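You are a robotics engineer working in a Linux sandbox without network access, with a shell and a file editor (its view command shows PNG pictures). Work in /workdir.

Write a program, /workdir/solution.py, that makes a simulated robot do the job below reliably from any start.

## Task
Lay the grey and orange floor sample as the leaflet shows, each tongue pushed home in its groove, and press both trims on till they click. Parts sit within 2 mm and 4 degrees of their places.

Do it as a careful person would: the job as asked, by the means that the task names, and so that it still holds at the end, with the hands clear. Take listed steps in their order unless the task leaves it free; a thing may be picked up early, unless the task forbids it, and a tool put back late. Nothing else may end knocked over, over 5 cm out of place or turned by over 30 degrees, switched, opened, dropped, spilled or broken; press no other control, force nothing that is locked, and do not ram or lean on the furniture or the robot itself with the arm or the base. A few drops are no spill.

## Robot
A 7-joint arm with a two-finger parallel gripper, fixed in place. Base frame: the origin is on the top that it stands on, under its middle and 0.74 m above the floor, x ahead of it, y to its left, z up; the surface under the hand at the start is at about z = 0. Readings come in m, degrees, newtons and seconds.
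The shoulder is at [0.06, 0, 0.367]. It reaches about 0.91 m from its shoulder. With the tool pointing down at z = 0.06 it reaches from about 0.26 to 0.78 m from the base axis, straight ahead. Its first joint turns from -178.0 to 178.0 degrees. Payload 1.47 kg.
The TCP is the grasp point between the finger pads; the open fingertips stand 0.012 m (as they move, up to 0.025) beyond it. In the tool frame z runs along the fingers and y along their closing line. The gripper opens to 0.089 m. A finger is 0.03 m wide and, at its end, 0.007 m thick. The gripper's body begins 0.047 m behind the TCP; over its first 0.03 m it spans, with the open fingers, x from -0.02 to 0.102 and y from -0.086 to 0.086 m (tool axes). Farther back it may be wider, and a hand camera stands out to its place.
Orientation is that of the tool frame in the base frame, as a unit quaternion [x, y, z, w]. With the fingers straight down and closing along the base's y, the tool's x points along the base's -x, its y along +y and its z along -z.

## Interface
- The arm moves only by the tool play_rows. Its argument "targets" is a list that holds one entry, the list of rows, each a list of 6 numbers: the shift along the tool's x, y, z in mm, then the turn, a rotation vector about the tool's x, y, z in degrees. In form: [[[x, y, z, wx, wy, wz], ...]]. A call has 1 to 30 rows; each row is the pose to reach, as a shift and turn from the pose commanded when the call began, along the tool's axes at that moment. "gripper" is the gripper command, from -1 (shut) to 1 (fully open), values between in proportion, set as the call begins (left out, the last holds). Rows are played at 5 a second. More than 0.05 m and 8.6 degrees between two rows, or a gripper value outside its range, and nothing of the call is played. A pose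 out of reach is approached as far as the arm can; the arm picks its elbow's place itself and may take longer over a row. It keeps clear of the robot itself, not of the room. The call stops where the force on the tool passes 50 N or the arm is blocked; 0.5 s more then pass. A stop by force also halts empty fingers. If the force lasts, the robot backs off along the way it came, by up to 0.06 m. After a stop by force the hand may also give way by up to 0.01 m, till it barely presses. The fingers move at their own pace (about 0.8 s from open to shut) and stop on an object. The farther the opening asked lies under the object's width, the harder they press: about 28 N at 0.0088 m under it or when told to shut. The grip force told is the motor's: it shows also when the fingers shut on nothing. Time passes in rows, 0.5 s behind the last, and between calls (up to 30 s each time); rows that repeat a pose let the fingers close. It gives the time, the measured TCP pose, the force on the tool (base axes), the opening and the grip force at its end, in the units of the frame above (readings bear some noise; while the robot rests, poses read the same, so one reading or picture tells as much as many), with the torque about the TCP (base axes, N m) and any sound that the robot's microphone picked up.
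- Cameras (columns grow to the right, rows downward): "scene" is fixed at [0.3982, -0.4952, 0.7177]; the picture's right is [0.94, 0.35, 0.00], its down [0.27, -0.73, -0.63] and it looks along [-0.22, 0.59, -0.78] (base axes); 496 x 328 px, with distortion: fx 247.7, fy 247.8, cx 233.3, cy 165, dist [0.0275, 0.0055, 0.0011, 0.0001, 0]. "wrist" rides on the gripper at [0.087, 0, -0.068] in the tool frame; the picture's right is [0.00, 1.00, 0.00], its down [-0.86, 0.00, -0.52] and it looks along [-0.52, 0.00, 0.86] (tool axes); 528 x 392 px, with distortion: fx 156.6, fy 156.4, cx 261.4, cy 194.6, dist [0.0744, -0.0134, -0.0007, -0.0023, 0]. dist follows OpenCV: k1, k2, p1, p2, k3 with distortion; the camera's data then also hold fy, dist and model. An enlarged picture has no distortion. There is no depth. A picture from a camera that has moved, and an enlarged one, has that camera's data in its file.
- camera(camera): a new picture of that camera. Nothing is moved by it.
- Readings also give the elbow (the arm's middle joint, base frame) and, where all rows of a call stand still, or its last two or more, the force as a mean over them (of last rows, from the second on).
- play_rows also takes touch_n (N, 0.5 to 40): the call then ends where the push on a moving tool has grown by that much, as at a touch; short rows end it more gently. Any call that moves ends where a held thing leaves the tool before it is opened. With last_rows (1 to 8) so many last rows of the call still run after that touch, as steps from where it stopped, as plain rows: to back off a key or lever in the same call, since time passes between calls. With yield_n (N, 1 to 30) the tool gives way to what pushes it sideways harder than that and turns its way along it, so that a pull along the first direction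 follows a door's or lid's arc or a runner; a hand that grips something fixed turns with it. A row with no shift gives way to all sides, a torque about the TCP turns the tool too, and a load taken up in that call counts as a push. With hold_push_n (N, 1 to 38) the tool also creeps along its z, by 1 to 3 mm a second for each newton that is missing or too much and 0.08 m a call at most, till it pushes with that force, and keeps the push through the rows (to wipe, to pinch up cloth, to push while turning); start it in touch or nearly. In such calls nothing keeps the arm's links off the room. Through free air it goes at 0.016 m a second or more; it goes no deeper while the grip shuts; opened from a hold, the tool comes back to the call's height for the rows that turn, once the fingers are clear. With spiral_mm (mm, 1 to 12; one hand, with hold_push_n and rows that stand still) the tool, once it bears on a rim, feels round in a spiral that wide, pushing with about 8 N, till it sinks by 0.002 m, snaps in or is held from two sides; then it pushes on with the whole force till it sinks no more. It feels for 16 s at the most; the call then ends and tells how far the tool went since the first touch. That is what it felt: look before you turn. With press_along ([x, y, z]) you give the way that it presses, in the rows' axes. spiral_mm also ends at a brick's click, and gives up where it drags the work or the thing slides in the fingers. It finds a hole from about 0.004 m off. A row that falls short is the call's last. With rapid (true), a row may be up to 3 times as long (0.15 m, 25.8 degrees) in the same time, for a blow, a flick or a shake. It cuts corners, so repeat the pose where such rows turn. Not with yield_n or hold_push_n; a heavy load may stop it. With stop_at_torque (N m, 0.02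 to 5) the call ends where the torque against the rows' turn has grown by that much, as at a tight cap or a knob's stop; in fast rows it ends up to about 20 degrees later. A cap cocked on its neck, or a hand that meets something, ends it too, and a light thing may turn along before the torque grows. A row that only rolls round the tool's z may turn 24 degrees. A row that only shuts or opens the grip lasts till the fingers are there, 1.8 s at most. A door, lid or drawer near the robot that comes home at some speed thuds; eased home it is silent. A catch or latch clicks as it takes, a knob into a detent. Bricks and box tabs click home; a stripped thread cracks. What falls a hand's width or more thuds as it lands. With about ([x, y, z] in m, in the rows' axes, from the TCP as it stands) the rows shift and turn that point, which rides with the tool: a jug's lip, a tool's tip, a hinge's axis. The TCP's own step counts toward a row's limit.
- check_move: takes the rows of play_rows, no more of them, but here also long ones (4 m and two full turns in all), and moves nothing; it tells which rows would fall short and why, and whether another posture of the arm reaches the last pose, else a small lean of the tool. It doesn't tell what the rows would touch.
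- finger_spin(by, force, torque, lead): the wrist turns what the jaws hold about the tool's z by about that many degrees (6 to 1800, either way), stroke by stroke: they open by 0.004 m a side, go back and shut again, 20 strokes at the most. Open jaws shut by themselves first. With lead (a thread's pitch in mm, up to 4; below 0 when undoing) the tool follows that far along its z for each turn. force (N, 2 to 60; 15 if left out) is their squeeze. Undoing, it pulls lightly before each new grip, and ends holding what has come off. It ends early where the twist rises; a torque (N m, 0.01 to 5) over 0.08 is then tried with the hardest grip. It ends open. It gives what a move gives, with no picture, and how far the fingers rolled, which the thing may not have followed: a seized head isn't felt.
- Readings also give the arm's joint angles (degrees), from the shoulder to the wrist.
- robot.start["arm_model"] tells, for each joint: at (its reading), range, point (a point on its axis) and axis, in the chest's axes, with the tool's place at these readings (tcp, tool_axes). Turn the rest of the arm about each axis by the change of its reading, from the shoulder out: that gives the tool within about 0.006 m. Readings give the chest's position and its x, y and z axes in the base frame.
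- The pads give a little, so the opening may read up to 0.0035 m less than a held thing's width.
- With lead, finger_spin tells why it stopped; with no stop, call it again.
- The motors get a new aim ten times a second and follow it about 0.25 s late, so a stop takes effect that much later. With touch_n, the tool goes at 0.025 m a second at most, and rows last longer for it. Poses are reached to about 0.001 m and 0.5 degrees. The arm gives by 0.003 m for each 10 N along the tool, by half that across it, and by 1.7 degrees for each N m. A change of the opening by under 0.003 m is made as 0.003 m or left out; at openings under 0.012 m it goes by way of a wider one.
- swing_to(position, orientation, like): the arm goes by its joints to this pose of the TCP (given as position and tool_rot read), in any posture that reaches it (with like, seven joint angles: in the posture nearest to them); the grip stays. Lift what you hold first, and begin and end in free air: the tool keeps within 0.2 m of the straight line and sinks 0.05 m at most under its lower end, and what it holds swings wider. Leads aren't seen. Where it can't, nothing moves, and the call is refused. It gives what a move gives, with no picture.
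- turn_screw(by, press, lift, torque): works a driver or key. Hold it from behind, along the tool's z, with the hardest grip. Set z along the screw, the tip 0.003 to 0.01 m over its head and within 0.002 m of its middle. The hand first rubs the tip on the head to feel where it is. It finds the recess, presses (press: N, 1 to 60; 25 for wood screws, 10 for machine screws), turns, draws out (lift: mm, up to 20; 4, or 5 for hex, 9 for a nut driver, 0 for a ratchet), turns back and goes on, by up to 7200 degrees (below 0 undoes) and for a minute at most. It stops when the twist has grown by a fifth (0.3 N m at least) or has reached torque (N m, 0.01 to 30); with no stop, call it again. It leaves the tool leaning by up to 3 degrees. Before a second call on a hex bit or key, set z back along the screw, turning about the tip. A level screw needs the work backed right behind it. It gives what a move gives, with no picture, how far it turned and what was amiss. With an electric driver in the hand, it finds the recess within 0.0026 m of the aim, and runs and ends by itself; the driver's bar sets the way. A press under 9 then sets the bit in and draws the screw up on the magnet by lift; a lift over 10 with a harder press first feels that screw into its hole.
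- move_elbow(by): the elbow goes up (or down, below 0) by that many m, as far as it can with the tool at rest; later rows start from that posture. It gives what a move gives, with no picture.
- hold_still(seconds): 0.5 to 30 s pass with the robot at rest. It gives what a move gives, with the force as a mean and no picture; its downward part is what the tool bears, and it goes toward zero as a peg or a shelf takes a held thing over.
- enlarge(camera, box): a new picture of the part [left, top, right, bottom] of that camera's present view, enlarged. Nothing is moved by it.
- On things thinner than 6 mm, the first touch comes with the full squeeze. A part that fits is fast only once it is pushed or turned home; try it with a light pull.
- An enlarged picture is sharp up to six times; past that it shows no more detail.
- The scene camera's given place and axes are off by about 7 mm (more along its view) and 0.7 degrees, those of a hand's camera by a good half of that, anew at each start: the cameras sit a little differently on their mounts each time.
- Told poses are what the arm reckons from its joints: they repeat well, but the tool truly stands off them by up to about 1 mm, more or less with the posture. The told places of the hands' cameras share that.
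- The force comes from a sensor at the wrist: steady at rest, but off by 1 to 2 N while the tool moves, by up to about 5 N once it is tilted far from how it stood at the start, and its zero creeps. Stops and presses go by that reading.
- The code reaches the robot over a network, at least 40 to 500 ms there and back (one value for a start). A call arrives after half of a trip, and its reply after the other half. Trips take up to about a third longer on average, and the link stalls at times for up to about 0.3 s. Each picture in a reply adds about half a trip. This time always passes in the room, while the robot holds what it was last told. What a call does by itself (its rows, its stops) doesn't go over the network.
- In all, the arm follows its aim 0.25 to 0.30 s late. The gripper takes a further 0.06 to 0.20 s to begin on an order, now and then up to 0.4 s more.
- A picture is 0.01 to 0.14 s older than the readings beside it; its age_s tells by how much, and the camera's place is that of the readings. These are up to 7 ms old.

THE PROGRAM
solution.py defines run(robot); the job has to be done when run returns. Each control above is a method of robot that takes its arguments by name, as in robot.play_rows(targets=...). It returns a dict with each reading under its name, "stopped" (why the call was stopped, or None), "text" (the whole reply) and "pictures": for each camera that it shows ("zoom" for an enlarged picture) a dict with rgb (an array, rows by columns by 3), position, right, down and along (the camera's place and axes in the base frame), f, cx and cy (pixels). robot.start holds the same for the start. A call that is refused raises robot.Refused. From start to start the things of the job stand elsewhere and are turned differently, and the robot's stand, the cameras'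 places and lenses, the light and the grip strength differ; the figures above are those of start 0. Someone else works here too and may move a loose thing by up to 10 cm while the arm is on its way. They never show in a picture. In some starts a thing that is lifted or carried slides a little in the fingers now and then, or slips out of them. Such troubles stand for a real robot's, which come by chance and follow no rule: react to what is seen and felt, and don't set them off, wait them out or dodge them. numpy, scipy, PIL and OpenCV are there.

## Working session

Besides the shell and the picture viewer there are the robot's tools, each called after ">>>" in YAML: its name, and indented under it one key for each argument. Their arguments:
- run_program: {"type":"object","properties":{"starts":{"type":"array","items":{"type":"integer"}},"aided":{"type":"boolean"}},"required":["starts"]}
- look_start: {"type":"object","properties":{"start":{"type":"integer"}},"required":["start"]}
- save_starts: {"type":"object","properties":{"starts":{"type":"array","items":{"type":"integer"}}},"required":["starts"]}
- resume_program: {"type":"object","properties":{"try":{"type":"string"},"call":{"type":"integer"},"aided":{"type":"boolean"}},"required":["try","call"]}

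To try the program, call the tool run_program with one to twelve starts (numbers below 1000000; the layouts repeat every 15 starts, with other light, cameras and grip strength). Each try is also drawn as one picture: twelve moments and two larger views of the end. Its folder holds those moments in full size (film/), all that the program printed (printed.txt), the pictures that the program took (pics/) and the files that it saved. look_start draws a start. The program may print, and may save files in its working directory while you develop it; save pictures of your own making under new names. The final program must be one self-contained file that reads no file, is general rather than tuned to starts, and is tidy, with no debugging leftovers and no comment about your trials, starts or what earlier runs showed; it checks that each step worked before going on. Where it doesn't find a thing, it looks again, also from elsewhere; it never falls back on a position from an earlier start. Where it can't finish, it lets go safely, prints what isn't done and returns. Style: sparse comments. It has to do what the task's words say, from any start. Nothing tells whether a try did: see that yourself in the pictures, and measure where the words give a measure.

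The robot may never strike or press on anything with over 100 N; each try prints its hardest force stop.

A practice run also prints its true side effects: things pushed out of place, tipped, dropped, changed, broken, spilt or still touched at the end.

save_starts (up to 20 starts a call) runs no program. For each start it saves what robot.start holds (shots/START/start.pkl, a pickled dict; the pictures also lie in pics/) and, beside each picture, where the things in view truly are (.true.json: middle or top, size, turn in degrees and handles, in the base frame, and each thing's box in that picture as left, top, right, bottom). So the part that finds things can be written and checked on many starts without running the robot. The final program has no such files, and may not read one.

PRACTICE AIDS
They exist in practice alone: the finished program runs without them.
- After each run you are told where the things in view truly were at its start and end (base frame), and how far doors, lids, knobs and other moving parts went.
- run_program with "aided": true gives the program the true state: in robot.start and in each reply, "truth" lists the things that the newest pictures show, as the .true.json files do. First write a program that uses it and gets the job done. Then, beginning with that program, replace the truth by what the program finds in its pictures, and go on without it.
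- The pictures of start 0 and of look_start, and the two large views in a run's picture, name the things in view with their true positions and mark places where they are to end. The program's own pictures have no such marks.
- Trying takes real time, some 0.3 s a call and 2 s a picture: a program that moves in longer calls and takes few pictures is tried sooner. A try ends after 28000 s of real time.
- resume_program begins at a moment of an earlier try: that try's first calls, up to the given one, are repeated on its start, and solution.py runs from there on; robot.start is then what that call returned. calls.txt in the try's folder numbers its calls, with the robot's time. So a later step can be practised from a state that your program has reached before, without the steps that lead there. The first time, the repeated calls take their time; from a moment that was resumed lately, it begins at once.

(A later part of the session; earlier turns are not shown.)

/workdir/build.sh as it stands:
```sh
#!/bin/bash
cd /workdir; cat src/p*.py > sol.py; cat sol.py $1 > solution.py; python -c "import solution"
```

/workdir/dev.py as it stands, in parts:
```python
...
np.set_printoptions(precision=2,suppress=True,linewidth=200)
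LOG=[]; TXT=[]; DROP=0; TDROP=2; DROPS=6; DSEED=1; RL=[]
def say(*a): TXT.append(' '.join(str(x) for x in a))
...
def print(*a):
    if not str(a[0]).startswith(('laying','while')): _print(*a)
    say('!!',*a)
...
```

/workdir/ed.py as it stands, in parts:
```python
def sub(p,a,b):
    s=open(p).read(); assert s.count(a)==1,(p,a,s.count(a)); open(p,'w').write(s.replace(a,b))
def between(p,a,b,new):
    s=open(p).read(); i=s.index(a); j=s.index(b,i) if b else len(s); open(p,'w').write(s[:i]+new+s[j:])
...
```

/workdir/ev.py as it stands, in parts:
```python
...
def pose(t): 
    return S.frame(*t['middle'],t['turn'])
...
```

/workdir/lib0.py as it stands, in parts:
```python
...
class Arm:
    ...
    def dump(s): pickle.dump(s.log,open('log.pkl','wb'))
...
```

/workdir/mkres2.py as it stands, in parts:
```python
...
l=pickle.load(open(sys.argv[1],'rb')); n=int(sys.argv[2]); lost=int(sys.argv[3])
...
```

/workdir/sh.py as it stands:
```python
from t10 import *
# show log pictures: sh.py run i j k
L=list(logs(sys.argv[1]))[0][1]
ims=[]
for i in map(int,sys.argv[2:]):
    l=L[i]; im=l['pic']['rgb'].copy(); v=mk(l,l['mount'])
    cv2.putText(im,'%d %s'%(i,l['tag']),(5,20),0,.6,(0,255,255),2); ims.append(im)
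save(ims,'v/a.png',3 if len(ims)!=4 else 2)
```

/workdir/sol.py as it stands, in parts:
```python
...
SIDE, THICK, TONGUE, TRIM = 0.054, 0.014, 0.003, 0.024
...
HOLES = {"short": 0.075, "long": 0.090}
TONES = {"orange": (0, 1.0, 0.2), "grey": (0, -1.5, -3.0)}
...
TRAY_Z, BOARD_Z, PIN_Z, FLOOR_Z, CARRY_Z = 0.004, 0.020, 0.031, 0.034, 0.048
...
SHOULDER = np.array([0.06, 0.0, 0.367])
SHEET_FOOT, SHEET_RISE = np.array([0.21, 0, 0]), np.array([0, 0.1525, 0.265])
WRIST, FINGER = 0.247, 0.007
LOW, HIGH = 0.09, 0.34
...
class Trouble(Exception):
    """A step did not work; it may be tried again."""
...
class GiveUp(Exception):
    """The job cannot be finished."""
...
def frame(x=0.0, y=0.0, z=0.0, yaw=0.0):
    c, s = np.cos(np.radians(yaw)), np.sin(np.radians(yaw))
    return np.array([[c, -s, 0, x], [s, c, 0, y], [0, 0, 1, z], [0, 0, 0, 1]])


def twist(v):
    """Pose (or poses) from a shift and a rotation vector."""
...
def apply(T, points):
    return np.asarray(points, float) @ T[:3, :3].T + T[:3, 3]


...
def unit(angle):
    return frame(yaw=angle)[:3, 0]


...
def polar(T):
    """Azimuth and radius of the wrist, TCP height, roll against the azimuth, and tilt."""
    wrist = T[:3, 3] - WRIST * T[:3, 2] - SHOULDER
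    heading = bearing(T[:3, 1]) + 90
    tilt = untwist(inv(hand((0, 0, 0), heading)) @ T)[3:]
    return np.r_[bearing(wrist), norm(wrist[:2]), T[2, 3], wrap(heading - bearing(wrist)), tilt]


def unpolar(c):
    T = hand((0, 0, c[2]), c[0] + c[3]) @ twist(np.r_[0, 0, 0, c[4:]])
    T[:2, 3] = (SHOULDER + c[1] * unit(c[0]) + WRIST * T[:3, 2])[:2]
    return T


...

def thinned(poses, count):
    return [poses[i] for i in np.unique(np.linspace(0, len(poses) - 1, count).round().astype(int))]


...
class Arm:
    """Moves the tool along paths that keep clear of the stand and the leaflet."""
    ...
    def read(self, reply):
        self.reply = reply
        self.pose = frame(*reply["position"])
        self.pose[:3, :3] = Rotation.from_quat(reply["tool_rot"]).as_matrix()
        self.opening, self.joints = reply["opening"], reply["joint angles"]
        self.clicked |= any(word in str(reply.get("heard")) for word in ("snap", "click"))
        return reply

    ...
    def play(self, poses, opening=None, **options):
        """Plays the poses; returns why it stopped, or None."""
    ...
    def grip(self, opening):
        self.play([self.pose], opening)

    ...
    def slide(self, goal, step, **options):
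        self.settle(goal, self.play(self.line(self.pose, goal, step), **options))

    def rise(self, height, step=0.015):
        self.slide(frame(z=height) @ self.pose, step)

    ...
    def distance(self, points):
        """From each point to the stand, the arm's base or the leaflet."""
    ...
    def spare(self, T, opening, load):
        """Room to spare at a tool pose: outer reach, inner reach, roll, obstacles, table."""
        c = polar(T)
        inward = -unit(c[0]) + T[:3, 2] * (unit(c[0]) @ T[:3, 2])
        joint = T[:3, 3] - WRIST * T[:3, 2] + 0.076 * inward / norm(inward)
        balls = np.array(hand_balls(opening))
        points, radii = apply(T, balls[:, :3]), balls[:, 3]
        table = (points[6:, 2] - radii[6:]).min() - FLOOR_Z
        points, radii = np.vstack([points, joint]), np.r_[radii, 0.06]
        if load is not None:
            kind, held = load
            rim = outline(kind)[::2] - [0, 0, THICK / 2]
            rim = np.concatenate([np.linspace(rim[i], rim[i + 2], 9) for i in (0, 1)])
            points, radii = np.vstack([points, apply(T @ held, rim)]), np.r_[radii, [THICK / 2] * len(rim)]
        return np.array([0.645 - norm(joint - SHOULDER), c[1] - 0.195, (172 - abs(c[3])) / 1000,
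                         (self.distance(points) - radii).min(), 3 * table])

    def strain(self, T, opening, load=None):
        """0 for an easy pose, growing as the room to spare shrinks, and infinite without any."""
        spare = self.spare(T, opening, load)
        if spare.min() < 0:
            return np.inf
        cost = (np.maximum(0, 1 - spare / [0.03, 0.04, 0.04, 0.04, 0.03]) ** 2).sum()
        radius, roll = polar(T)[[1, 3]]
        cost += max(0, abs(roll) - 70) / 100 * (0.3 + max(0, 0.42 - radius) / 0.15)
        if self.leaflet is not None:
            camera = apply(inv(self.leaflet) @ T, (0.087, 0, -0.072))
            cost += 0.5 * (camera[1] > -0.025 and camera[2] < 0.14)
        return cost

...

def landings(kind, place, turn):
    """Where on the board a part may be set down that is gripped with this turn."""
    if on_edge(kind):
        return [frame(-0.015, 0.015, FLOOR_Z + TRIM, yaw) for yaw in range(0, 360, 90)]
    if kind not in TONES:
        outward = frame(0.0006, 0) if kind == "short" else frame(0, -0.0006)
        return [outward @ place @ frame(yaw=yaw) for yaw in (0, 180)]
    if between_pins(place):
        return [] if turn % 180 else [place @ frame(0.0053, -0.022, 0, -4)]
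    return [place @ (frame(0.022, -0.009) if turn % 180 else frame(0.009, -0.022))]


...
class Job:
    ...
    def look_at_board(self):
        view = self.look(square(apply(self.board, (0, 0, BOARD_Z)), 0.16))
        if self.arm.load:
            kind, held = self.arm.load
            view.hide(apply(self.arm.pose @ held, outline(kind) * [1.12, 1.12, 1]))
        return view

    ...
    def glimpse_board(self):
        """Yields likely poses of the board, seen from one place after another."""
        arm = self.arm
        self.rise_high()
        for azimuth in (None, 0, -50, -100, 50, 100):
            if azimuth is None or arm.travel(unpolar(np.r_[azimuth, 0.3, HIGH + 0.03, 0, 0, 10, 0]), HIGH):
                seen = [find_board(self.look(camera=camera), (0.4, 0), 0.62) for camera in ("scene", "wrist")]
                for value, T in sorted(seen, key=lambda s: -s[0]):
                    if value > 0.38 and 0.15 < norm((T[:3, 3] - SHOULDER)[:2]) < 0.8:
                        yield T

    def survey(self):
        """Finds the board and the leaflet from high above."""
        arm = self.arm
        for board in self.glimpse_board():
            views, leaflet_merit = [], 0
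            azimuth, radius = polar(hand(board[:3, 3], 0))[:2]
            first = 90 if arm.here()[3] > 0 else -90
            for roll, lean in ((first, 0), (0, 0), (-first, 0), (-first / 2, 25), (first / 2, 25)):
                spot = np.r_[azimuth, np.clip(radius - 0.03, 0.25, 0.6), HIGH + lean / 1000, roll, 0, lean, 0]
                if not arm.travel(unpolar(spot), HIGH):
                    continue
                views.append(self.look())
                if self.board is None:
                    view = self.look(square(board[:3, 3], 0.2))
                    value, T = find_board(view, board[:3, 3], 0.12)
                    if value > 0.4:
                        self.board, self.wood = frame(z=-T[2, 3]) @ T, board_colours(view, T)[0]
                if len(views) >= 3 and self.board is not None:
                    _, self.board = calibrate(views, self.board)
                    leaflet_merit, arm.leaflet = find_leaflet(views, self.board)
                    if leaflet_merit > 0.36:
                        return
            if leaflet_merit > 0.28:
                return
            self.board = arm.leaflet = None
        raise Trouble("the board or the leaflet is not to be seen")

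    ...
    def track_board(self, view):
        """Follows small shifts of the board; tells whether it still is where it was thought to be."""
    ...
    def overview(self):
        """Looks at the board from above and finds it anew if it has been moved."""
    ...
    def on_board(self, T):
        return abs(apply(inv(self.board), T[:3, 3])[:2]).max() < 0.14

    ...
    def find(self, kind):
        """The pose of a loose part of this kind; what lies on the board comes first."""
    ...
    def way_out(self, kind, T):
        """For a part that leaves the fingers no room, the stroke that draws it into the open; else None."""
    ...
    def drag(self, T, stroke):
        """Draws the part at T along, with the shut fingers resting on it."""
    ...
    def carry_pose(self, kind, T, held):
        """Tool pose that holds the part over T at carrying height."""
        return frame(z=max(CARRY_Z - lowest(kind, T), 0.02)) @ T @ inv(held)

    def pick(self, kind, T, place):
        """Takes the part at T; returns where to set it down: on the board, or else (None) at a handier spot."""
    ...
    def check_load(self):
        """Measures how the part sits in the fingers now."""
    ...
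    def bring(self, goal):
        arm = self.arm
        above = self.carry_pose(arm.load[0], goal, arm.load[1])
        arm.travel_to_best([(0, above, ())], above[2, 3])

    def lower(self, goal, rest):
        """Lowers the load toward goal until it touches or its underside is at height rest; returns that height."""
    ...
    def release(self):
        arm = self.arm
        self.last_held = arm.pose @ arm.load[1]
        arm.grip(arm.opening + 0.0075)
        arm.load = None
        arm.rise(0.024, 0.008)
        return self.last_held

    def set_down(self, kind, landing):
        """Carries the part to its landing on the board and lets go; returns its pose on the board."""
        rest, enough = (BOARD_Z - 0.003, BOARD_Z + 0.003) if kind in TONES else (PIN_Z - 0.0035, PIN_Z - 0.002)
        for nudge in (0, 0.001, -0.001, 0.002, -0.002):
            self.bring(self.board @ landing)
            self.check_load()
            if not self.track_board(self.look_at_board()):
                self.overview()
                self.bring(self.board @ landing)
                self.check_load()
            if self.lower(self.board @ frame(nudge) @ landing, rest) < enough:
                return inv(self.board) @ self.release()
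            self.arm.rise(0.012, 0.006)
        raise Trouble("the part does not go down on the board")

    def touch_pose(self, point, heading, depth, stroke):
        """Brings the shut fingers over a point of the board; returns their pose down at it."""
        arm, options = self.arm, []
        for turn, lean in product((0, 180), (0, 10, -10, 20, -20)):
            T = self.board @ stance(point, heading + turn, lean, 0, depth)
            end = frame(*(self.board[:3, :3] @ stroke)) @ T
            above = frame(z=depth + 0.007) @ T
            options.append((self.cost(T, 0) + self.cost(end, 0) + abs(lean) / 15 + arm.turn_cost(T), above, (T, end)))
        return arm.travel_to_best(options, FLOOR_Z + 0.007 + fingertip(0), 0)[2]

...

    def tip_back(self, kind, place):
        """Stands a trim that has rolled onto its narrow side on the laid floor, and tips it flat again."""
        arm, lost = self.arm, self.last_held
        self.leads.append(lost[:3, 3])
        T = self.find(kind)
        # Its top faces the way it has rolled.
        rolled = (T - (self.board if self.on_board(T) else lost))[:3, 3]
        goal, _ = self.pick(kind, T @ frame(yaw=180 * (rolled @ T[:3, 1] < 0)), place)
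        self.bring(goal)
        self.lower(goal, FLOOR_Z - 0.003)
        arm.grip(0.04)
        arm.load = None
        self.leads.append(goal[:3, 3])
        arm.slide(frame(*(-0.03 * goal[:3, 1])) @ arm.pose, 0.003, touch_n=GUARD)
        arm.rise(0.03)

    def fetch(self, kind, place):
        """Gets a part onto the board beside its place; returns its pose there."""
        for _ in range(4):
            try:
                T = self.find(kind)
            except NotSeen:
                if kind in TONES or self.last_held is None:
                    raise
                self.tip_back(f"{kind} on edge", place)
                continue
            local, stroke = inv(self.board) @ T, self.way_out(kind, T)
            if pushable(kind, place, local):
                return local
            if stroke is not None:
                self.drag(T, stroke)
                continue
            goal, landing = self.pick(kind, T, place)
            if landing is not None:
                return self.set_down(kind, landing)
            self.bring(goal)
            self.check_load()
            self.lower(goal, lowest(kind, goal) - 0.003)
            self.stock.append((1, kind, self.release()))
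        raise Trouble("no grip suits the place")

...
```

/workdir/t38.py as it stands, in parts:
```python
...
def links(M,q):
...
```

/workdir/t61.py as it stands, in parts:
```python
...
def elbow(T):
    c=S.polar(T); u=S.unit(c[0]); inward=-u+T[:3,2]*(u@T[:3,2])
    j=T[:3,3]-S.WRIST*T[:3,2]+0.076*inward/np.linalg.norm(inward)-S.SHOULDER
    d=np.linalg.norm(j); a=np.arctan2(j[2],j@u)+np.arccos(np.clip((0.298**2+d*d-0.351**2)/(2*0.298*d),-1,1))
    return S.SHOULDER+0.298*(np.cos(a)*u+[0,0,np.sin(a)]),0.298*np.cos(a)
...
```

View /workdir/v/a.png

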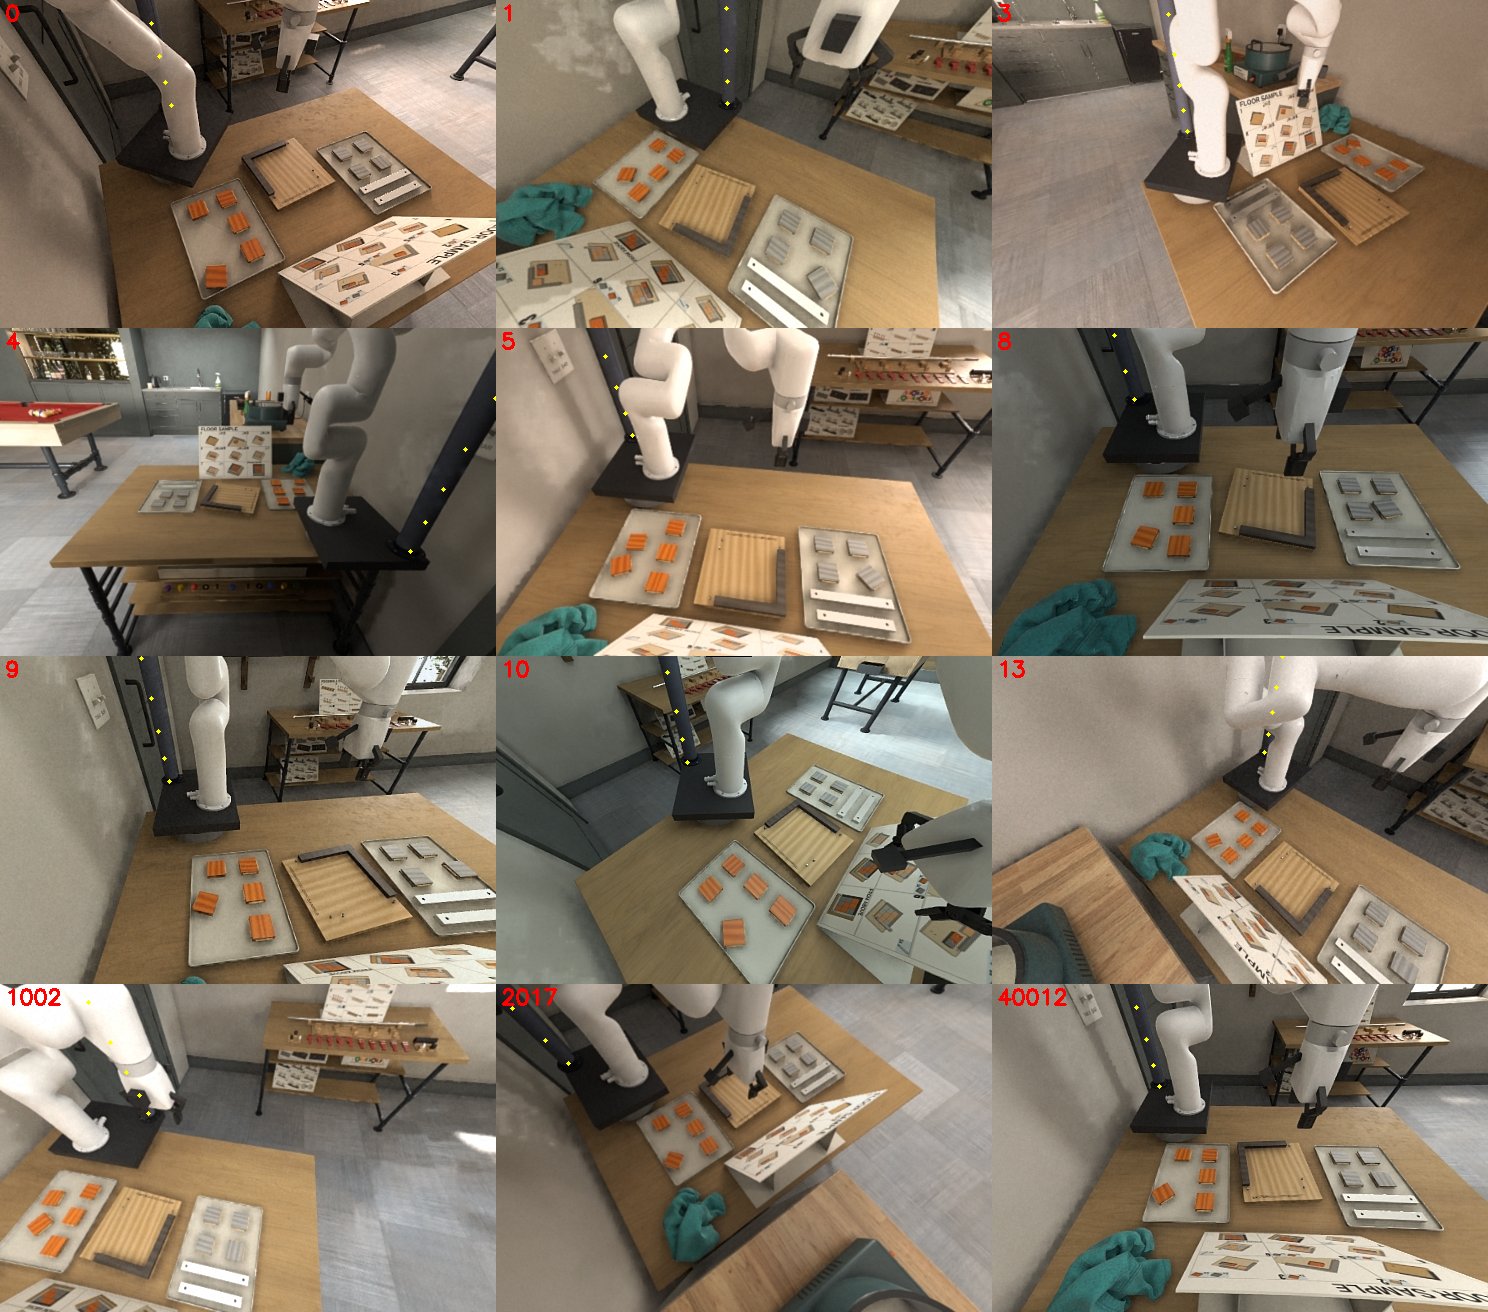

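```bash
cd /workdir && cat > t63.py <<'E'
import pickle,glob,sys,numpy as np,sol as S
from t38 import links
np.set_printoptions(precision=3,suppress=True,linewidth=200)
M,RL=pickle.load(open('runs/036_start103/reads.pkl','rb')); lf=RL[-1]['leaflet']; Li=np.linalg.inv(lf)
i=[k for k,r in enumerate(RL) if abs(r['elbow'][0]+.133)<1e-3 and abs(r['elbow'][1]-.1341)<1e-3][0]
for r in RL[i-4:i+3]:
    L=links(M,r['joints']); print(round(r['clock']),S.polar(r['pose'])[:6],np.round(r['joints']),r['elbow'],r['by'][:6]); print('      leaflet frame',S.apply(Li,L).ravel())
# closest approaches to the pole in all runs
rows=[]
for f in sorted(glob.glob('runs/03[26]_*/reads.pkl')):
    M,RL=pickle.load(open(f,'rb')); lf=[r['leaflet'] for r in RL if r['leaflet'] is not None][-1]; Li=np.linalg.inv(lf); best=[];w=[]
    for r in RL:
        L=np.vstack([S.SHOULDER,links(M,r['joints'])]); P=np.concatenate([np.linspace(a,b,12) for a,b in zip(L,L[1:])])
        d=np.hypot(*(P[:,:2]-[-.11,.17]).T); best.append((d.min(),P[d.argmin(),2])); Q=S.apply(Li,P); w.append((Q[:,0].max(),*Q[Q[:,0].argmax(),1:]))
    best.sort(); print(f.split('/')[1],'pole',np.array(best[:3]).ravel(),'wall x',np.array(max(w)))
E
python t63.py; sed -n 158,166p runs/036_start103/log.txt | cut -c1-200
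```

```text
1040 [-64.299   0.521   0.327  49.124   0.053  -0.47 ] [-33.  12. -34. 105.   7.  66. -54.] [0.129, -0.08, 0.6452] ['play', 'settle', 'follow', 'travel', 'travel_to_best', 'hover']
      leaflet frame [ 0.281 -0.422  0.654  0.261 -0.374  0.645  0.241 -0.348  0.715  0.133 -0.056  0.574]
1051 [-9.472  0.493  0.327 54.757 -0.423 -0.176] [ -3.   4.  -6. 112.   0.  64. -55.] [0.135, -0.01, 0.655] ['play', 'follow', 'travel', 'travel_to_best', 'hover', 'scan']
      leaflet frame [ 0.307 -0.453  0.659  0.255 -0.444  0.655  0.222 -0.439  0.725 -0.081 -0.385  0.574]
1052 [-10.255   0.497   0.327  54.923   0.424   0.174] [ -4.   5.  -6. 111.   1.  64. -56.] [0.1381, -0.0111, 0.6539] ['play', 'settle', 'follow', 'travel', 'travel_to_best', 'hover']
      leaflet frame [ 0.303 -0.453  0.659  0.252 -0.443  0.654  0.218 -0.438  0.724 -0.084 -0.38   0.573]
1063 [-64.15    0.283   0.311 120.757  -0.249  11.597] [ -28.  -44.  -30.  152.  -10.   71. -104.] [-0.102, 0.057, 0.6096] ['play', 'follow', 'travel', 'travel_to_best', 'hover', 'scan']
      leaflet frame [ 0.508 -0.552  0.579  0.492 -0.513  0.61   0.493 -0.474  0.678  0.259 -0.255  0.556]
1066 [-78.157   0.224   0.306 138.371   0.394  14.447] [ -41.  -61.  -29.  160.  -12.   85. -113.] [-0.133, 0.1341, 0.55] ['play', 'follow', 'travel', 'travel_to_best', 'hover', 'scan']
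      leaflet frame [ 0.522 -0.624  0.51   0.522 -0.59   0.55   0.54  -0.558  0.618  0.331 -0.295  0.553]
1071 [-50.151   0.444   0.316  42.828   0.469   7.323] [-31.  -4. -18. 124.   5.  54. -45.] [0.0782, -0.0301, 0.6632] ['play', 'follow', 'travel', 'travel_to_best', 'hover', 'scan']
      leaflet frame [ 0.346 -0.465  0.659  0.312 -0.425  0.663  0.287 -0.394  0.729  0.093 -0.173  0.554]
1076 [-21.852   0.663   0.326 -53.516  -0.181   0.14 ] [-14.  43. -15.  56.  10.  82.  49.] [0.288, -0.071, 0.5451] ['play', 'follow', 'travel', 'travel_to_best', 'hover', 'scan']
      leaflet frame [ 0.135 -0.406  0.58   0.103 -0.384  0.545  0.087 -0.391  0.621 -0.217 -0.24   0.572]
032_start66 pole [0.06  0.595 0.06  0.595 0.11  0.612] wall x [ 0.477 -0.536  0.691]
032_start70 pole [0.054 0.591 0.068 0.596 0.083 0.612] wall x [ 0.327 -0.267  0.39 ]
032_start71 pole [0.068 0.603 0.068 0.603 0.108 0.626] wall x [ 0.421 -0.554  0.698]
032_start72 pole [0.043 0.646 0.044 0.647 0.115 0.629] wall x [ 0.453 -0.58   0.611]
032_start73 pole [0.026 0.566 0.026 0.566 0.059 0.597] wall x [ 0.487 -0.479  0.654]
032_start74 pole [0.095 0.61  0.095 0.611 0.108 0.625] wall x [ 0.455 -0.397  0.571]
032_start75 pole [0.05  0.572 0.073 0.607 0.102 0.686] wall x [ 0.487 -0.564  0.656]
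032_start76 pole [0.048 0.631 0.107 0.615 0.107 0.616] wall x [ 0.494 -0.508  0.604]
032_start77 pole [0.063 0.583 0.109 0.628 0.129 0.635] wall x [ 0.477 -0.547  0.674]
032_start78 pole [0.053 0.55  0.077 0.654 0.077 0.65 ] wall x [ 0.22  -0.085  0.28 ]
032_start79 pole [0.091 0.617 0.091 0.617 0.098 0.619] wall x [ 0.392 -0.556  0.711]
032_start80 pole [0.047 0.573 0.049 0.576 0.1   0.624] wall x [ 0.442 -0.559  0.68 ]
036_start103 pole [0.018 0.497 0.025 0.56  0.026 0.567] wall x [ 0.573 -0.508  0.522]
036_start104 pole [0.03  0.571 0.037 0.577 0.038 0.578] wall x [ 0.475 -0.551  0.581]
036_start44 pole [0.007 0.486 0.008 0.488 0.016 0.636] wall x [ 0.505 -0.542  0.549]
036_start70 pole [0.01  0.424 0.01  0.423 0.014 0.553] wall x [ 0.337 -0.347  0.555]
036_start85 pole [0.023 0.252 0.026 0.256 0.026 0.258] wall x [ 0.379 -0.384  0.527]
036_start98 pole [0.023 0.556 0.024 0.556 0.032 0.561] wall x [ 0.492 -0.479  0.57 ]
  scan #103 ['l0.66', 's0.54', 's0.50']
  scan #104 ['s0.46', 'l0.66', 's0.54', 's0.50']
9 examine #105 short None
  scan #106 ['l0.66', 's0.54', 's0.50']
  scan #107 ['l0.66', 's0.54', 's0.50']
    STOP LEANT ['the forearm leant on something, up to 75 N'] [-0.133, 0.1341, 0.55]
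    STOP stopped in row 6: the arm was blocked (forearm on something outside); the commanded pose is now the measured o [ 0.7 -0.2 -0.1] z 306 ['play', 'follow', 'travel', 'travel_to_best', 'hover']
!! laying the short trim: stopped in row 6: the arm was blocked (forearm on something outside); the commanded pose is now the measured one
  scan #108 ['l0.62', 's0.54', 's0.50']
```

```bash
cd /workdir && cp sol.py best_sol_036.py && cat mkres2.py | head -40; cat ed.py; grep -n "DROP\|TIPPED\|^8 examine\|^9 examine\|!!" runs/036_start98/log.txt | head -12 | cut -c1-160; head -5 runs/036_start98/calls.txt | cut -c1-200; grep -c . runs/036_start*/calls.txt; grep -c "held thing" runs/032_*/log.txt
```

```text
# resume solution from a saved state: mkres2.py STATE nLaid lost(0/1) [extra file]
import sys,pickle,numpy as np,subprocess
l=pickle.load(open(sys.argv[1],'rb')); n=int(sys.argv[2]); lost=int(sys.argv[3])
subprocess.run(['./build.sh','dev.py'])
A=lambda x:'np.array(%r)'%np.array(x).tolist()
s=open('solution.py').read()
s+=f'''
def _work(self):
    self.board,self.mount,self.wood,self.arm.leaflet={A(l['board'])},{A(l['mount'])},{A(l['wood'])},{A(l['leaflet'])}
    self.laid=steps()[:{n}]
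    if {lost}: self.last_held=self.board@steps()[{n}][1]; self.leads=[self.last_held[:3,3]]
    for kind, place in steps()[len(self.laid):]:
        self.attempt(f"laying the {{NAMES[kind]}}", lambda: self.lay(kind, place), 4)
        self.laid.append((kind, place))
        self.arm.clicked, self.last_held = False, None
Job.work=_work
_r=run
def run(robot):
    st=robot.start
    st['pictures']={{c:robot.camera(camera=c)['pictures'][c] for c in('scene','wrist')}}
    _r(robot); _print('\\n'.join(t[:150] for t in TXT if 'nofollow' not in t and not t.startswith('  board')))
'''
if len(sys.argv)>4: s+=open(sys.argv[4]).read()
open('solution.py','w').write(s)
def sub(p,a,b):
    s=open(p).read(); assert s.count(a)==1,(p,a,s.count(a)); open(p,'w').write(s.replace(a,b))
def between(p,a,b,new):
    s=open(p).read(); i=s.index(a); j=s.index(b,i) if b else len(s); open(p,'w').write(s[:i]+new+s[j:])
H,A,V,J='src/p0_head.py','src/p1_arm.py','src/p2_view.py','src/p3_job.py'
85:8 examine #70 orange (array([ 100.01, -372.27,   18.  ]), 90, 0.0)
95:9 examine #79 short (array([ 630.78, -391.69,   18.  ]), 178, 0.0)
97:   DROP short 5.1 [(array([99., 28., 33.]), 90)]
98:!! laying the short trim: injected drop
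108:9 examine #93 short on edge (array([ 237.46, -250.1 ,   44.  ]), 76, 0.0)
111:  TIPPED [(array([-31.,  17.,  47.]), 90)]
121:9 examine #107 short on edge (array([ 367.78, -268.03,   58.  ]), 78, 0.0)
124:  TIPPED [(array([ 2., 16., 47.]), 90)]
134:9 examine #121 short on edge (array([ 336.04, -260.11,   58.  ]), 77, 0.0)
137:  TIPPED [(array([-32.,  16.,  47.]), 90)]
147:9 examine #135 short on edge (array([ 368.52, -266.54,   58.  ]), 77, 0.0)
150:  TIPPED [(array([ 3., 16., 47.]), 90)]
1 1.0 s play_rows
2 1.1 s enlarge
3 3.7 s enlarge
4 5.9 s check_move
5 8.2 s play_rows
runs/036_start103/calls.txt:1710
runs/036_start104/calls.txt:1428
runs/036_start44/calls.txt:2917
runs/036_start70/calls.txt:1784
runs/036_start85/calls.txt:1176
runs/036_start98/calls.txt:2161
runs/032_start66/log.txt:0
runs/032_start70/log.txt:2
runs/032_start71/log.txt:0
runs/032_start72/log.txt:2
runs/032_start73/log.txt:0
runs/032_start74/log.txt:0
runs/032_start75/log.txt:0
runs/032_start76/log.txt:2
runs/032_start77/log.txt:4
runs/032_start78/log.txt:2
runs/032_start79/log.txt:4
runs/032_start80/log.txt:0
```

```bash
cd /workdir && python - <<'E'
from ed import *
sub(H,"WRIST, FINGER = 0.247, 0.007","UPPER_ARM, FOREARM, WRIST, FINGER = 0.298, 0.351, 0.247, 0.007")
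sub(A,'''def thinned(''','''def elbow_ahead(ahead, up):
    """How far the elbow stands ahead of the shoulder when the forearm's end is there."""
    span = np.hypot(ahead, up)
    bend = np.arccos(np.clip((UPPER_ARM ** 2 + span ** 2 - FOREARM ** 2) / (2 * UPPER_ARM * span), -1, 1))
    return UPPER_ARM * np.cos(np.arctan2(up, ahead) + bend)


def thinned(''')
sub(A,'outer reach, inner reach, roll, obstacles, table."""','outer reach, inner reach, roll, obstacles, table, behind the elbow."""')
sub(A,'''                         (self.distance(points) - radii).min(), 3 * table])''','''                         (self.distance(points) - radii).min(), 3 * table,
                         0.115 + elbow_ahead((joint - SHOULDER) @ unit(c[0]), joint[2] - SHOULDER[2])])''')
sub(A,"[0.03, 0.04, 0.04, 0.04, 0.03])","[0.03, 0.04, 0.04, 0.04, 0.03, 0.05])")
sub(J,"np.r_[azimuth, 0.3, HIGH + 0.03, 0, 0, 10, 0]","np.r_[azimuth, 0.34, HIGH + 0.03, 0, 0, 10, 0]")
sub(J,"np.clip(radius - 0.03, 0.25, 0.6)","np.clip(radius - 0.03, 0.33, 0.6)")
# trims wait over the laid floor
sub(J,'''def landings(''','''def outward(kind, distance):
    """A shift on the board that takes a trim away from the floor's edge and leaves a block where it is."""
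    return frame(distance * (kind == "short"), -distance * (kind == "long"))


def landings(''')
sub(J,'''        outward = frame(0.0006, 0) if kind == "short" else frame(0, -0.0006)
        return [outward @ place @ frame(yaw=yaw) for yaw in (0, 180)]''','''        return [outward(kind, 0.0006) @ place @ frame(yaw=yaw) for yaw in (0, 180)]''')
sub(J,"[frame(-0.015, 0.015, FLOOR_Z + TRIM, yaw) for yaw in range(0, 360, 90)]","[frame(-0.015, 0.015, FLOOR_Z + TRIM, yaw) @ twist([0, 0, 0, 40, 0, 0]) for yaw in range(0, 360, 90)]")
between(J,"    def set_down(","    def touch_pose(",'''    def set_down(self, kind, landing):
        """Carries the part to its landing on the board and lets go; returns its pose on the board."""
        arm = self.arm
        rest, enough = (BOARD_Z - 0.003, BOARD_Z + 0.003) if kind in TONES else (PIN_Z - 0.0035, PIN_Z - 0.002)
        beside = outward(kind, -0.018) @ landing
        if arm.strain(self.carry_pose(kind, self.board @ beside, arm.load[1]), arm.opening, arm.load) == np.inf:
            beside = landing
        for nudge in (0, 0.001, -0.001, 0.002, -0.002):
            self.bring(self.board @ beside)
            self.check_load()
            if not self.track_board(self.look_at_board()):
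                self.overview()
                self.bring(self.board @ beside)
                self.check_load()
            if self.lower(self.board @ frame(nudge) @ landing, rest) < enough:
                return inv(self.board) @ self.release()
            arm.rise(0.012, 0.006)
        raise Trouble("the part does not go down on the board")

''')
between(J,"    def tip_back(","    def fetch(",'''    def tip_back(self, kind, place):
        """Takes a trim that has rolled onto its narrow side and lets it sink flat on the laid floor."""
        arm, lost = self.arm, self.last_held
        self.leads.append(lost[:3, 3])
        T = self.find(kind)
        # Its top faces the way it has rolled.
        rolled = (T - (self.board if self.on_board(T) else lost))[:3, 3]
        stroke = self.way_out(kind, T)
        if stroke is not None:
            self.drag(T, stroke)
            T = self.find(kind)
        goal, _ = self.pick(kind, T @ frame(yaw=180 * (rolled @ T[:3, 1] < 0)), place)
        self.bring(goal)
        self.lower(goal, FLOOR_Z - 0.003)
        arm.grip(arm.opening + 0.006)
        arm.load = None
        self.leads.append(goal[:3, 3])
        arm.slide(arm.pose @ frame(z=-0.025), 0.002)

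''')
E
./build.sh dev.py; cat > t64.py <<'E'
import numpy as np,sol as S,pickle,glob
np.set_printoptions(precision=2,suppress=True,linewidth=200)
class R: start=pickle.load(open('shots/0/start.pkl','rb'))
a=S.Arm(R)
for z in (0.03,0.09,0.16,0.22,0.3,0.34,0.37):
    print(z,np.array([a.spare(S.unpolar(np.r_[0,r,z,0,0,0,0]),0.06,None)[5]-.115 for r in (0.2,0.22,0.25,0.28,0.3,0.32,0.34,0.38,0.43)]), np.array([a.spare(S.unpolar(np.r_[0,r,z,0,0,25,0]),0.06,None)[5]-.115 for r in (0.25,0.3,0.33)]))
for f in sorted(glob.glob('shots/*/start.pkl')):
    st=pickle.load(open(f,'rb')); R.start=st; a=S.Arm(R); T=a.pose.copy(); T[2,3]=max(T[2,3],S.HIGH)
    print(f.split('/')[1],S.polar(a.pose)[:4],np.round(a.spare(T,.089,None)[5]-.115,2),end=' | ')
E
python t64.py
```

```text
0.03 [0.14 0.14 0.15 0.15 0.16 0.16 0.17 0.18 0.2 ] [0.22 0.22 0.22]
0.09 [-0.    0.02  0.04  0.06  0.08  0.09  0.1   0.12  0.15] [0.14 0.15 0.16]
0.16 [-0.15 -0.12 -0.07 -0.04 -0.01  0.01  0.02  0.06  0.1 ] [0.02 0.06 0.08]
0.22 [-0.21 -0.18 -0.14 -0.1  -0.07 -0.05 -0.03  0.01  0.06] [-0.07 -0.01  0.02]
0.3 [-0.23 -0.21 -0.17 -0.14 -0.11 -0.09 -0.07 -0.03  0.02] [-0.14 -0.08 -0.05]
0.34 [-0.23 -0.21 -0.18 -0.14 -0.12 -0.1  -0.08 -0.04  0.01] [-0.16 -0.1  -0.07]
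0.37 [-0.22 -0.21 -0.18 -0.15 -0.13 -0.11 -0.09 -0.04  0.01] [-0.17 -0.11 -0.08]
0 [ 28.4    0.31   0.33 151.6 ] -0.12 | 1 [95.63  0.47  0.34 84.37] 0.05 | 10 [ -53.9     0.49    0.25 -126.1 ] 0.07 | 1002 [88.09  0.38  0.33 92.14] -0.04 | 11 [ -24.      0.48    0.29 -156.  ] 0.06 | 12 [ 58.2    0.49   0.27 121.8 ] 0.07 | 123456 [ -73.84    0.42    0.3  -106.16] -0.0 | 13 [  1.16   0.35   0.33 178.73] -0.07 | 14 [ -30.7     0.41    0.34 -149.3 ] -0.01 | 2 [ 49.55   0.41   0.25 130.45] -0.01 | 2017 [ -57.04    0.43    0.25 -122.96] 0.01 | 3 [ 46.47   0.41   0.25 133.53] -0.01 | 30008 [ -57.83    0.43    0.26 -122.17] 0.01 | 4 [-81.43   0.43   0.34 -98.57] 0.01 | 40012 [ -39.47    0.42    0.28 -140.65] 0.0 | 5 [  -8.62    0.4     0.26 -171.27] -0.02 | 555557 [ -22.93    0.42    0.3  -156.96] 0.0 | 6 [ -27.94    0.41    0.33 -152.4 ] -0.01 | 654321 [ -61.83    0.37    0.32 -118.29] -0.05 | 7 [ -53.1     0.45    0.3  -126.9 ] 0.03 | 777781 [ 21.85   0.37   0.35 158.04] -0.05 | 8 [ -50.58    0.42    0.28 -129.42] 0.0 | 9 [ -12.57    0.43    0.25 -167.43] 0.02 | 90003 [  8.6    0.47   0.25 171.4 ] 0.06 | 999998 [ -27.02    0.48    0.29 -152.98] 0.06 | 
```

```bash
cd /workdir && for s in 44 70 85 98 103 104; do d=runs/036_start$s; echo "$s slips before: $(sed '/DROP/q' $d/log.txt | grep -c 'held thing') $(grep -m1 DROP $d/log.txt) | $(grep -m1 -A3 hold_still $d/calls.txt | tr '\n' ';')"; done; python - <<'E'
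import pickle
for s in (44,70,85,98,103,104):
    L=pickle.load(open(f'runs/036_start{s}/log.pkl','rb')); l=[x for x in L if len(x['laid'])==9][0]
    pickle.dump({k:l[k] for k in('board','mount','wood','leaflet')},open(f'v/st{s}.pkl','wb'))
E
sed -i 's/TDROP=2;/TDROP=0;/' dev.py; python mkres2.py v/st98.pkl 9 1
```

```text
44 slips before: 0    DROP short 5.1 [(array([116.,  29.,  28.]), 180)] | 558 747.7 s hold_still;559 748.6 s play_rows;560 749.8 s play_rows;561 749.9 s camera;
70 slips before: 4    DROP short 5.1 [(array([98., 26., 32.]), 90)] | 575 821.2 s hold_still;576 822.2 s play_rows;577 823.6 s play_rows;578 823.8 s camera;
85 slips before: 0    DROP short 5.1 [(array([136.,  26.,  13.]), 90)] | 503 667.2 s hold_still;504 668.0 s play_rows;505 669.2 s play_rows;506 669.3 s camera;
98 slips before: 0    DROP short 5.1 [(array([99., 28., 33.]), 90)] | 514 691.9 s hold_still;515 692.8 s play_rows;516 694.0 s play_rows;517 694.1 s camera;
103 slips before: 0    DROP short 5.1 [(array([103.,  25.,  33.]), 90)] | 600 804.0 s hold_still;601 804.9 s play_rows;602 806.1 s play_rows;603 806.3 s camera;
104 slips before: 0    DROP short 5.1 [(array([110.,  26.,  28.]), 180)] | 561 924.5 s hold_still;562 926.6 s play_rows;563 928.6 s play_rows;564 929.0 s camera;
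```

>>> resume_program:
  try: "036_start98"
  call: 517
  aided: true

```text
start 98: the program ran to its end; ended at 868 s after 135 calls; force stops 0; side effects: none; picture: runs/037_start98/film.png
truly, at the start (base frame, m): sample board middle [0.339, -0.245, 0.017], turned 168.0 degrees; orange floor block middle [0.102, -0.189, 0.011], turned 180.0 degrees; orange floor block middle [0.002, -0.185, 0.011], turned -90.0 degrees; grey floor block middle [0.689, -0.18, 0.011], turned 178.0 degrees; grey floor block middle [0.589, -0.177, 0.011], turned 178.0 degrees; orange floor block middle [0.098, -0.282, 0.011], turned 90.0 degrees; orange floor block middle [0.01, -0.349, 0.011], turned 167.0 degrees; grey floor block middle [0.662, -0.261, 0.011], turned -169.0 degrees; grey floor block middle [0.586, -0.27, 0.011], turned 178.0 degrees; orange floor block middle [0.098, -0.375, 0.011], turned 90.0 degrees; long edge trim middle [0.632, -0.34, 0.011], turned 178.0 degrees; short edge trim middle [0.63, -0.392, 0.011], turned -92.0 degrees; trim tray middle [0.634, -0.27, 0.006], turned 178.0 degrees; floor sample leaflet middle [0.34, -0.55, 0.133], turned 180.0 degrees
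truly, at the end (base frame, m): sample board middle [0.339, -0.245, 0.017], turned 168.0 degrees; orange floor block middle [0.394, -0.33, 0.027], turned 168.0 degrees; orange floor block middle [0.341, -0.318, 0.027], turned 168.0 degrees; grey floor block middle [0.405, -0.277, 0.027], turned 168.0 degrees; grey floor block middle [0.364, -0.212, 0.027], turned 168.0 degrees; orange floor block middle [0.352, -0.265, 0.027], turned 168.0 degrees; orange floor block middle [0.299, -0.254, 0.027], turned 168.0 degrees; grey floor block middle [0.288, -0.307, 0.027], turned 168.0 degrees; grey floor block middle [0.417, -0.224, 0.027], turned 168.0 degrees; orange floor block middle [0.311, -0.201, 0.027], turned 168.0 degrees; long edge trim middle [0.371, -0.171, 0.027], turned 168.0 degrees; short edge trim middle [0.257, -0.255, 0.027], turned 168.0 degrees; trim tray middle [0.634, -0.27, 0.006], turned 178.0 degrees; floor sample leaflet middle [0.34, -0.55, 0.133], turned 180.0 degrees; block tray middle [0.05, -0.28, 0.006], turned 180.0 degrees
The floor sample is laid and both trims have clicked on.
cpu 16
  scan #0 ['s0.61']
9 examine #3 short (array([ 240.21, -246.04,   37.07]), 78, 24.0)
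  pick #5 [-71.74   0.24   0.08 -30.44  23.83  -0.65  -0.14] op 24.1 shift [-0.03 -0.21  0.33 -0.24] [-41.   7. -14. 160. 105.  19. -55.] 
  held #6 [-0.39  0.35  0.7  -0.08 -0.25 -0.19] op 24.1
  lower 33.6 True [ 0.4  0.  -0.7] [  0.32 -50.03  -0.09]
  held #8 [-0.08  0.12 -0.35 -0.08 -0.03 -0.04] op 24.1
  lower 29.3 True [ 0.2 -0.1  0.3] [  0.32 -49.19  -0.5 ]
  held #10 [ 0.22  0.34 -0.25 -0.05  0.19  0.  ] op 24.1
  lower 27.4 False [ 1.   0.  -0.6] [  0.32 -49.86  -0.05]
  inspect #13 [ 0.16 -0.84  0.   -0.18]
    feel press_home 4.9 z 59.7 [ 0.2 -0.3  0.7] 
    heard snap z 58.5 [0.2 0.5 1.8]
    feel press_home 3.9 z 58.6 [ 0.4 -0.1  0.1] 
    heard None z 58.6 [0.1 0.3 1.9]
    feel press_home 3.6 z 58.4 [0.3 0.2 1. ] 
    heard None z 58.3 [-0.1 -0.3  2.3]
  scan #14 ['l0.67']
10 examine #15 long (array([ 632.26, -339.72,   18.  ]), 178, 0.0)
  pick #17 [-30.66   0.67   0.08  28.6    0.11  -0.12  -0.  ] op 24.1 shift [-0.04  0.12 -0.37 -0.  ] [-34.  57.   4.  72.  -4.  52. -26.] 
  held #18 [ 0.07  0.63 -1.25 -0.03  0.37 -0.12] op 24.1
  lower 27.5 False [ 0.6 -0.1 -0.9] [ 0.36 16.7   0.2 ]
  inspect #21 [-0.09 -1.29  0.   -0.07]
    feel press_home 4.8 z 59.6 [ 0.6 -0.1  0.2] 
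    heard snap z 58.5 [0.2 0.2 1.8]
    feel press_home 3.8 z 58.6 [ 0.6 -0.2  0. ] 
    heard None z 58.5 [0.  0.1 3.6]
    feel press_home 3.7 z 58.5 [ 0.7 -0.3  0.2] 
    heard None z 58.4 [0.1 0.  1.2]
!! The floor sample is laid and both trims have clicked on.
```

```bash
cd /workdir && python mkres2.py v/st103.pkl 9 1
```

```text
(no output)
```

>>> resume_program:
  try: "036_start103"
  call: 603
  aided: true

```text
start 103: the program ran to its end; ended at 933 s after 101 calls; force stops 0; side effects: none; picture: runs/038_start103/film.png
truly, at the start (base frame, m): sample board middle [0.379, -0.295, 0.017], turned 178.0 degrees; orange floor block middle [0.152, -0.189, 0.011], turned 180.0 degrees; orange floor block middle [0.052, -0.185, 0.011], turned -90.0 degrees; grey floor block middle [0.732, -0.189, 0.011], turned 180.0 degrees; grey floor block middle [0.632, -0.189, 0.011], turned 180.0 degrees; orange floor block middle [0.148, -0.282, 0.011], turned 90.0 degrees; orange floor block middle [0.055, -0.37, 0.011], turned -109.0 degrees; grey floor block middle [0.732, -0.278, 0.011], turned -90.0 degrees; grey floor block middle [0.632, -0.282, 0.011], turned 180.0 degrees; orange floor block middle [0.148, -0.375, 0.011], turned 90.0 degrees; long edge trim middle [0.68, -0.35, 0.011], turned 180.0 degrees; short edge trim middle [0.68, -0.402, 0.011], turned -90.0 degrees; trim tray middle [0.68, -0.28, 0.006], turned 180.0 degrees
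truly, at the end (base frame, m): sample board middle [0.379, -0.295, 0.017], turned 178.0 degrees; orange floor block middle [0.447, -0.368, 0.027], turned 178.0 degrees; orange floor block middle [0.393, -0.366, 0.027], turned 178.0 degrees; grey floor block middle [0.449, -0.314, 0.027], turned 178.0 degrees; grey floor block middle [0.398, -0.258, 0.027], turned 178.0 degrees; orange floor block middle [0.395, -0.312, 0.027], turned 178.0 degrees; orange floor block middle [0.341, -0.31, 0.027], turned 178.0 degrees; grey floor block middle [0.339, -0.364, 0.027], turned 178.0 degrees; grey floor block middle [0.452, -0.26, 0.027], turned 178.0 degrees; orange floor block middle [0.344, -0.256, 0.027], turned 178.0 degrees; long edge trim middle [0.68, -0.35, 0.011], turned 180.0 degrees; short edge trim middle [0.221, -0.315, 0.012], turned 180.0 degrees; block tray middle [0.084, -0.28, 0.006], turned 180.0 degrees; floor sample leaflet middle [0.39, -0.55, 0.133], turned 180.0 degrees; teal t-shirt middle [-0.039, -0.569, 0.035], its own corners (two of the hem, then the upper outer ends) [[-0.099, -0.593, 0.001], [-0.048, -0.546, 0.001], [0.067, -0.58, 0.001], [-0.015, -0.608, 0.001]], the middle of its top edge [-0.023, -0.59, 0.077], 17% lying open
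Stopped: laying the short trim failed 4 times. Not done: short trim, long trim.
cpu 37
    unwind [-36.  -1. -14. 108.  -0.  73.   0.]
  scan #0 ['s0.80']
9 examine #3 short (array([ 240.95, -314.75,   18.11]), 90, 32.1)
    feel drag 9.1 z 47.4 [ 0.3 -0.2 -0.1] 
  DRAG [-18.    -0.02  -0.  ]
  scan #4 ['s0.75']
9 examine #7 short (array([ 225.72, -316.09,   17.56]), 90, 32.0)
!! laying the short trim: no way to reach the spot
  scan #9 ['s0.70']
9 examine #12 short (array([ 225.56, -315.94,   17.73]), 90, 32.7)
!! laying the short trim: no way to reach the spot
  scan #14 ['s0.70']
9 examine #17 short (array([ 225.57, -316.06,   17.65]), 90, 32.0)
!! laying the short trim: no way to reach the spot
    unwind [-64.  -1.  -9. 107.  -0.  73.   0.]
  scan #19 ['s0.79']
9 examine #22 short (array([ 225.41, -316.07,   17.72]), 90, 33.1)
!! laying the short trim: no way to reach the spot
!! Stopped: laying the short trim failed 4 times. Not done: short trim, long trim.
```

```bash
cd /workdir && python sh.py 038_start103 1 5 7 8 12 13
```

```text
(no output)
```

View /workdir/v/a.png

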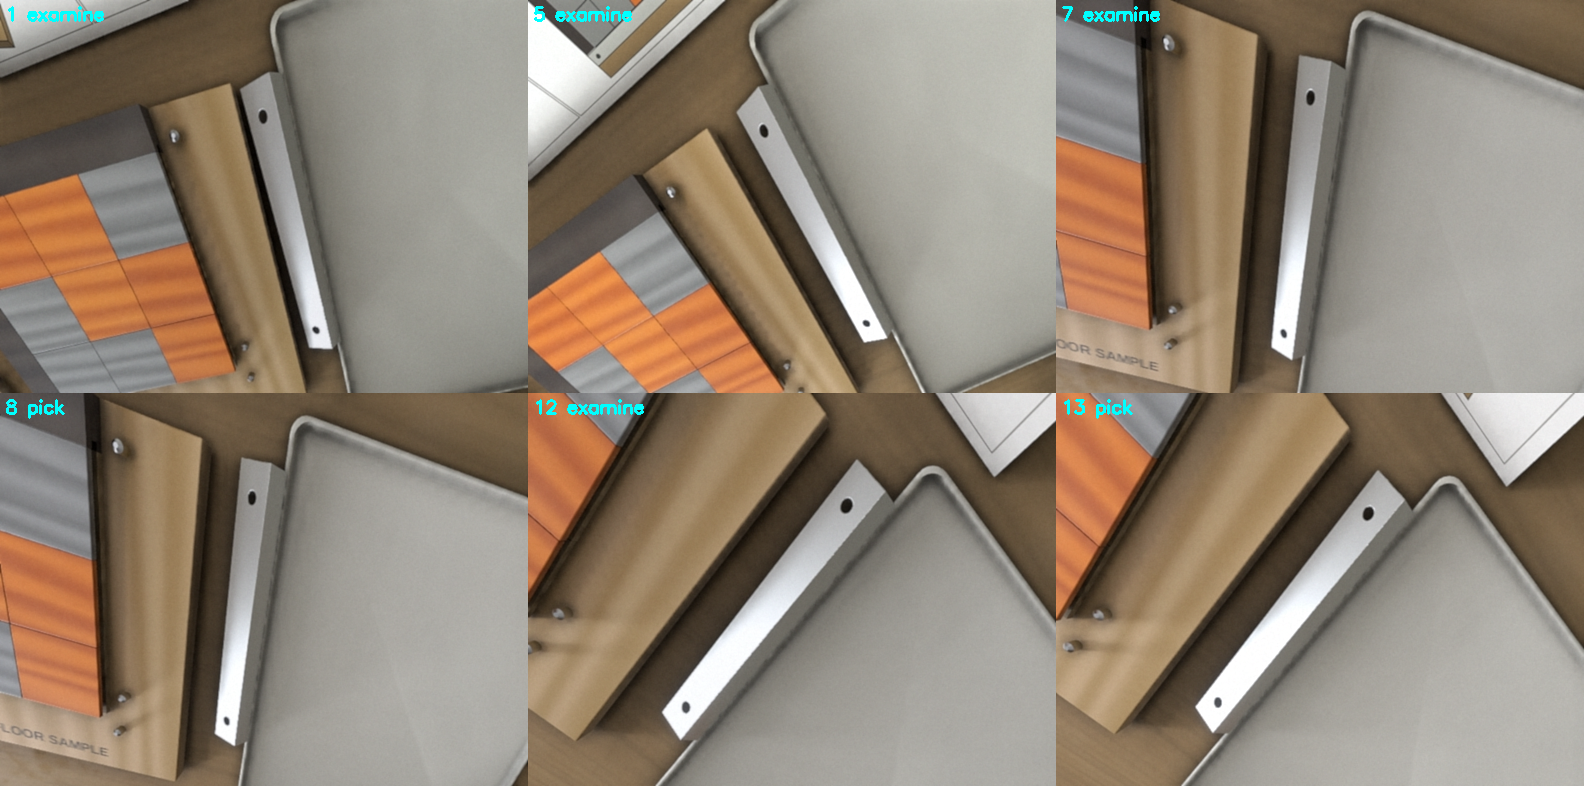

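```bash
cd /workdir && cat > v/x_edge.py <<'E'
_ob=Job.bring; _st={'done':False,'n':0}
def _b(s,goal):
    k=s.arm.load[0]; a=s.arm; robot=s.robot
    if k in HOLES and _i.stack()[1].function=='set_down' and not _st['done']:
        _st['n']+=1; d=.018+(.005,.007,.004,.006)[_st['n']%4]
        _ob(s,frame(z=0)@frame(*(s.board[:3,:3]@([d,0,0] if k=='short' else [0,-d,0])))@goal); a.rise(-.004)
        a.read(robot.play_rows(targets=a.rows([a.pose]*2),gripper=float((a.opening+.012)/.0889*2-1)))
        a.read(robot.hold_still(seconds=.5)); a.play([frame(z=.02)@a.pose]); a.play([a.pose],0)
        tt=[t for t in robot.camera(camera='wrist').get('truth',[]) if k+' edge' in t['name']]
        say('   DROP',k,round(d*1000,1),[(np.round(apply(inv(s.board),t['centre'])*1000),t['tilt']) for t in tt])
        if tt and tt[0]['tilt']>120: raise GiveUp('upside down')
        if tt and tt[0]['tilt']>70: _st['done']=True
        raise Trouble('injected drop')
    return _ob(s,goal)
Job.bring=_b
E
sed -i 's/self.lay(kind, place), 4)/self.lay(kind, place), 6)/' mkres2.py; python mkres2.py v/st98.pkl 9 1 v/x_edge.py
```

```text
(no output)
```

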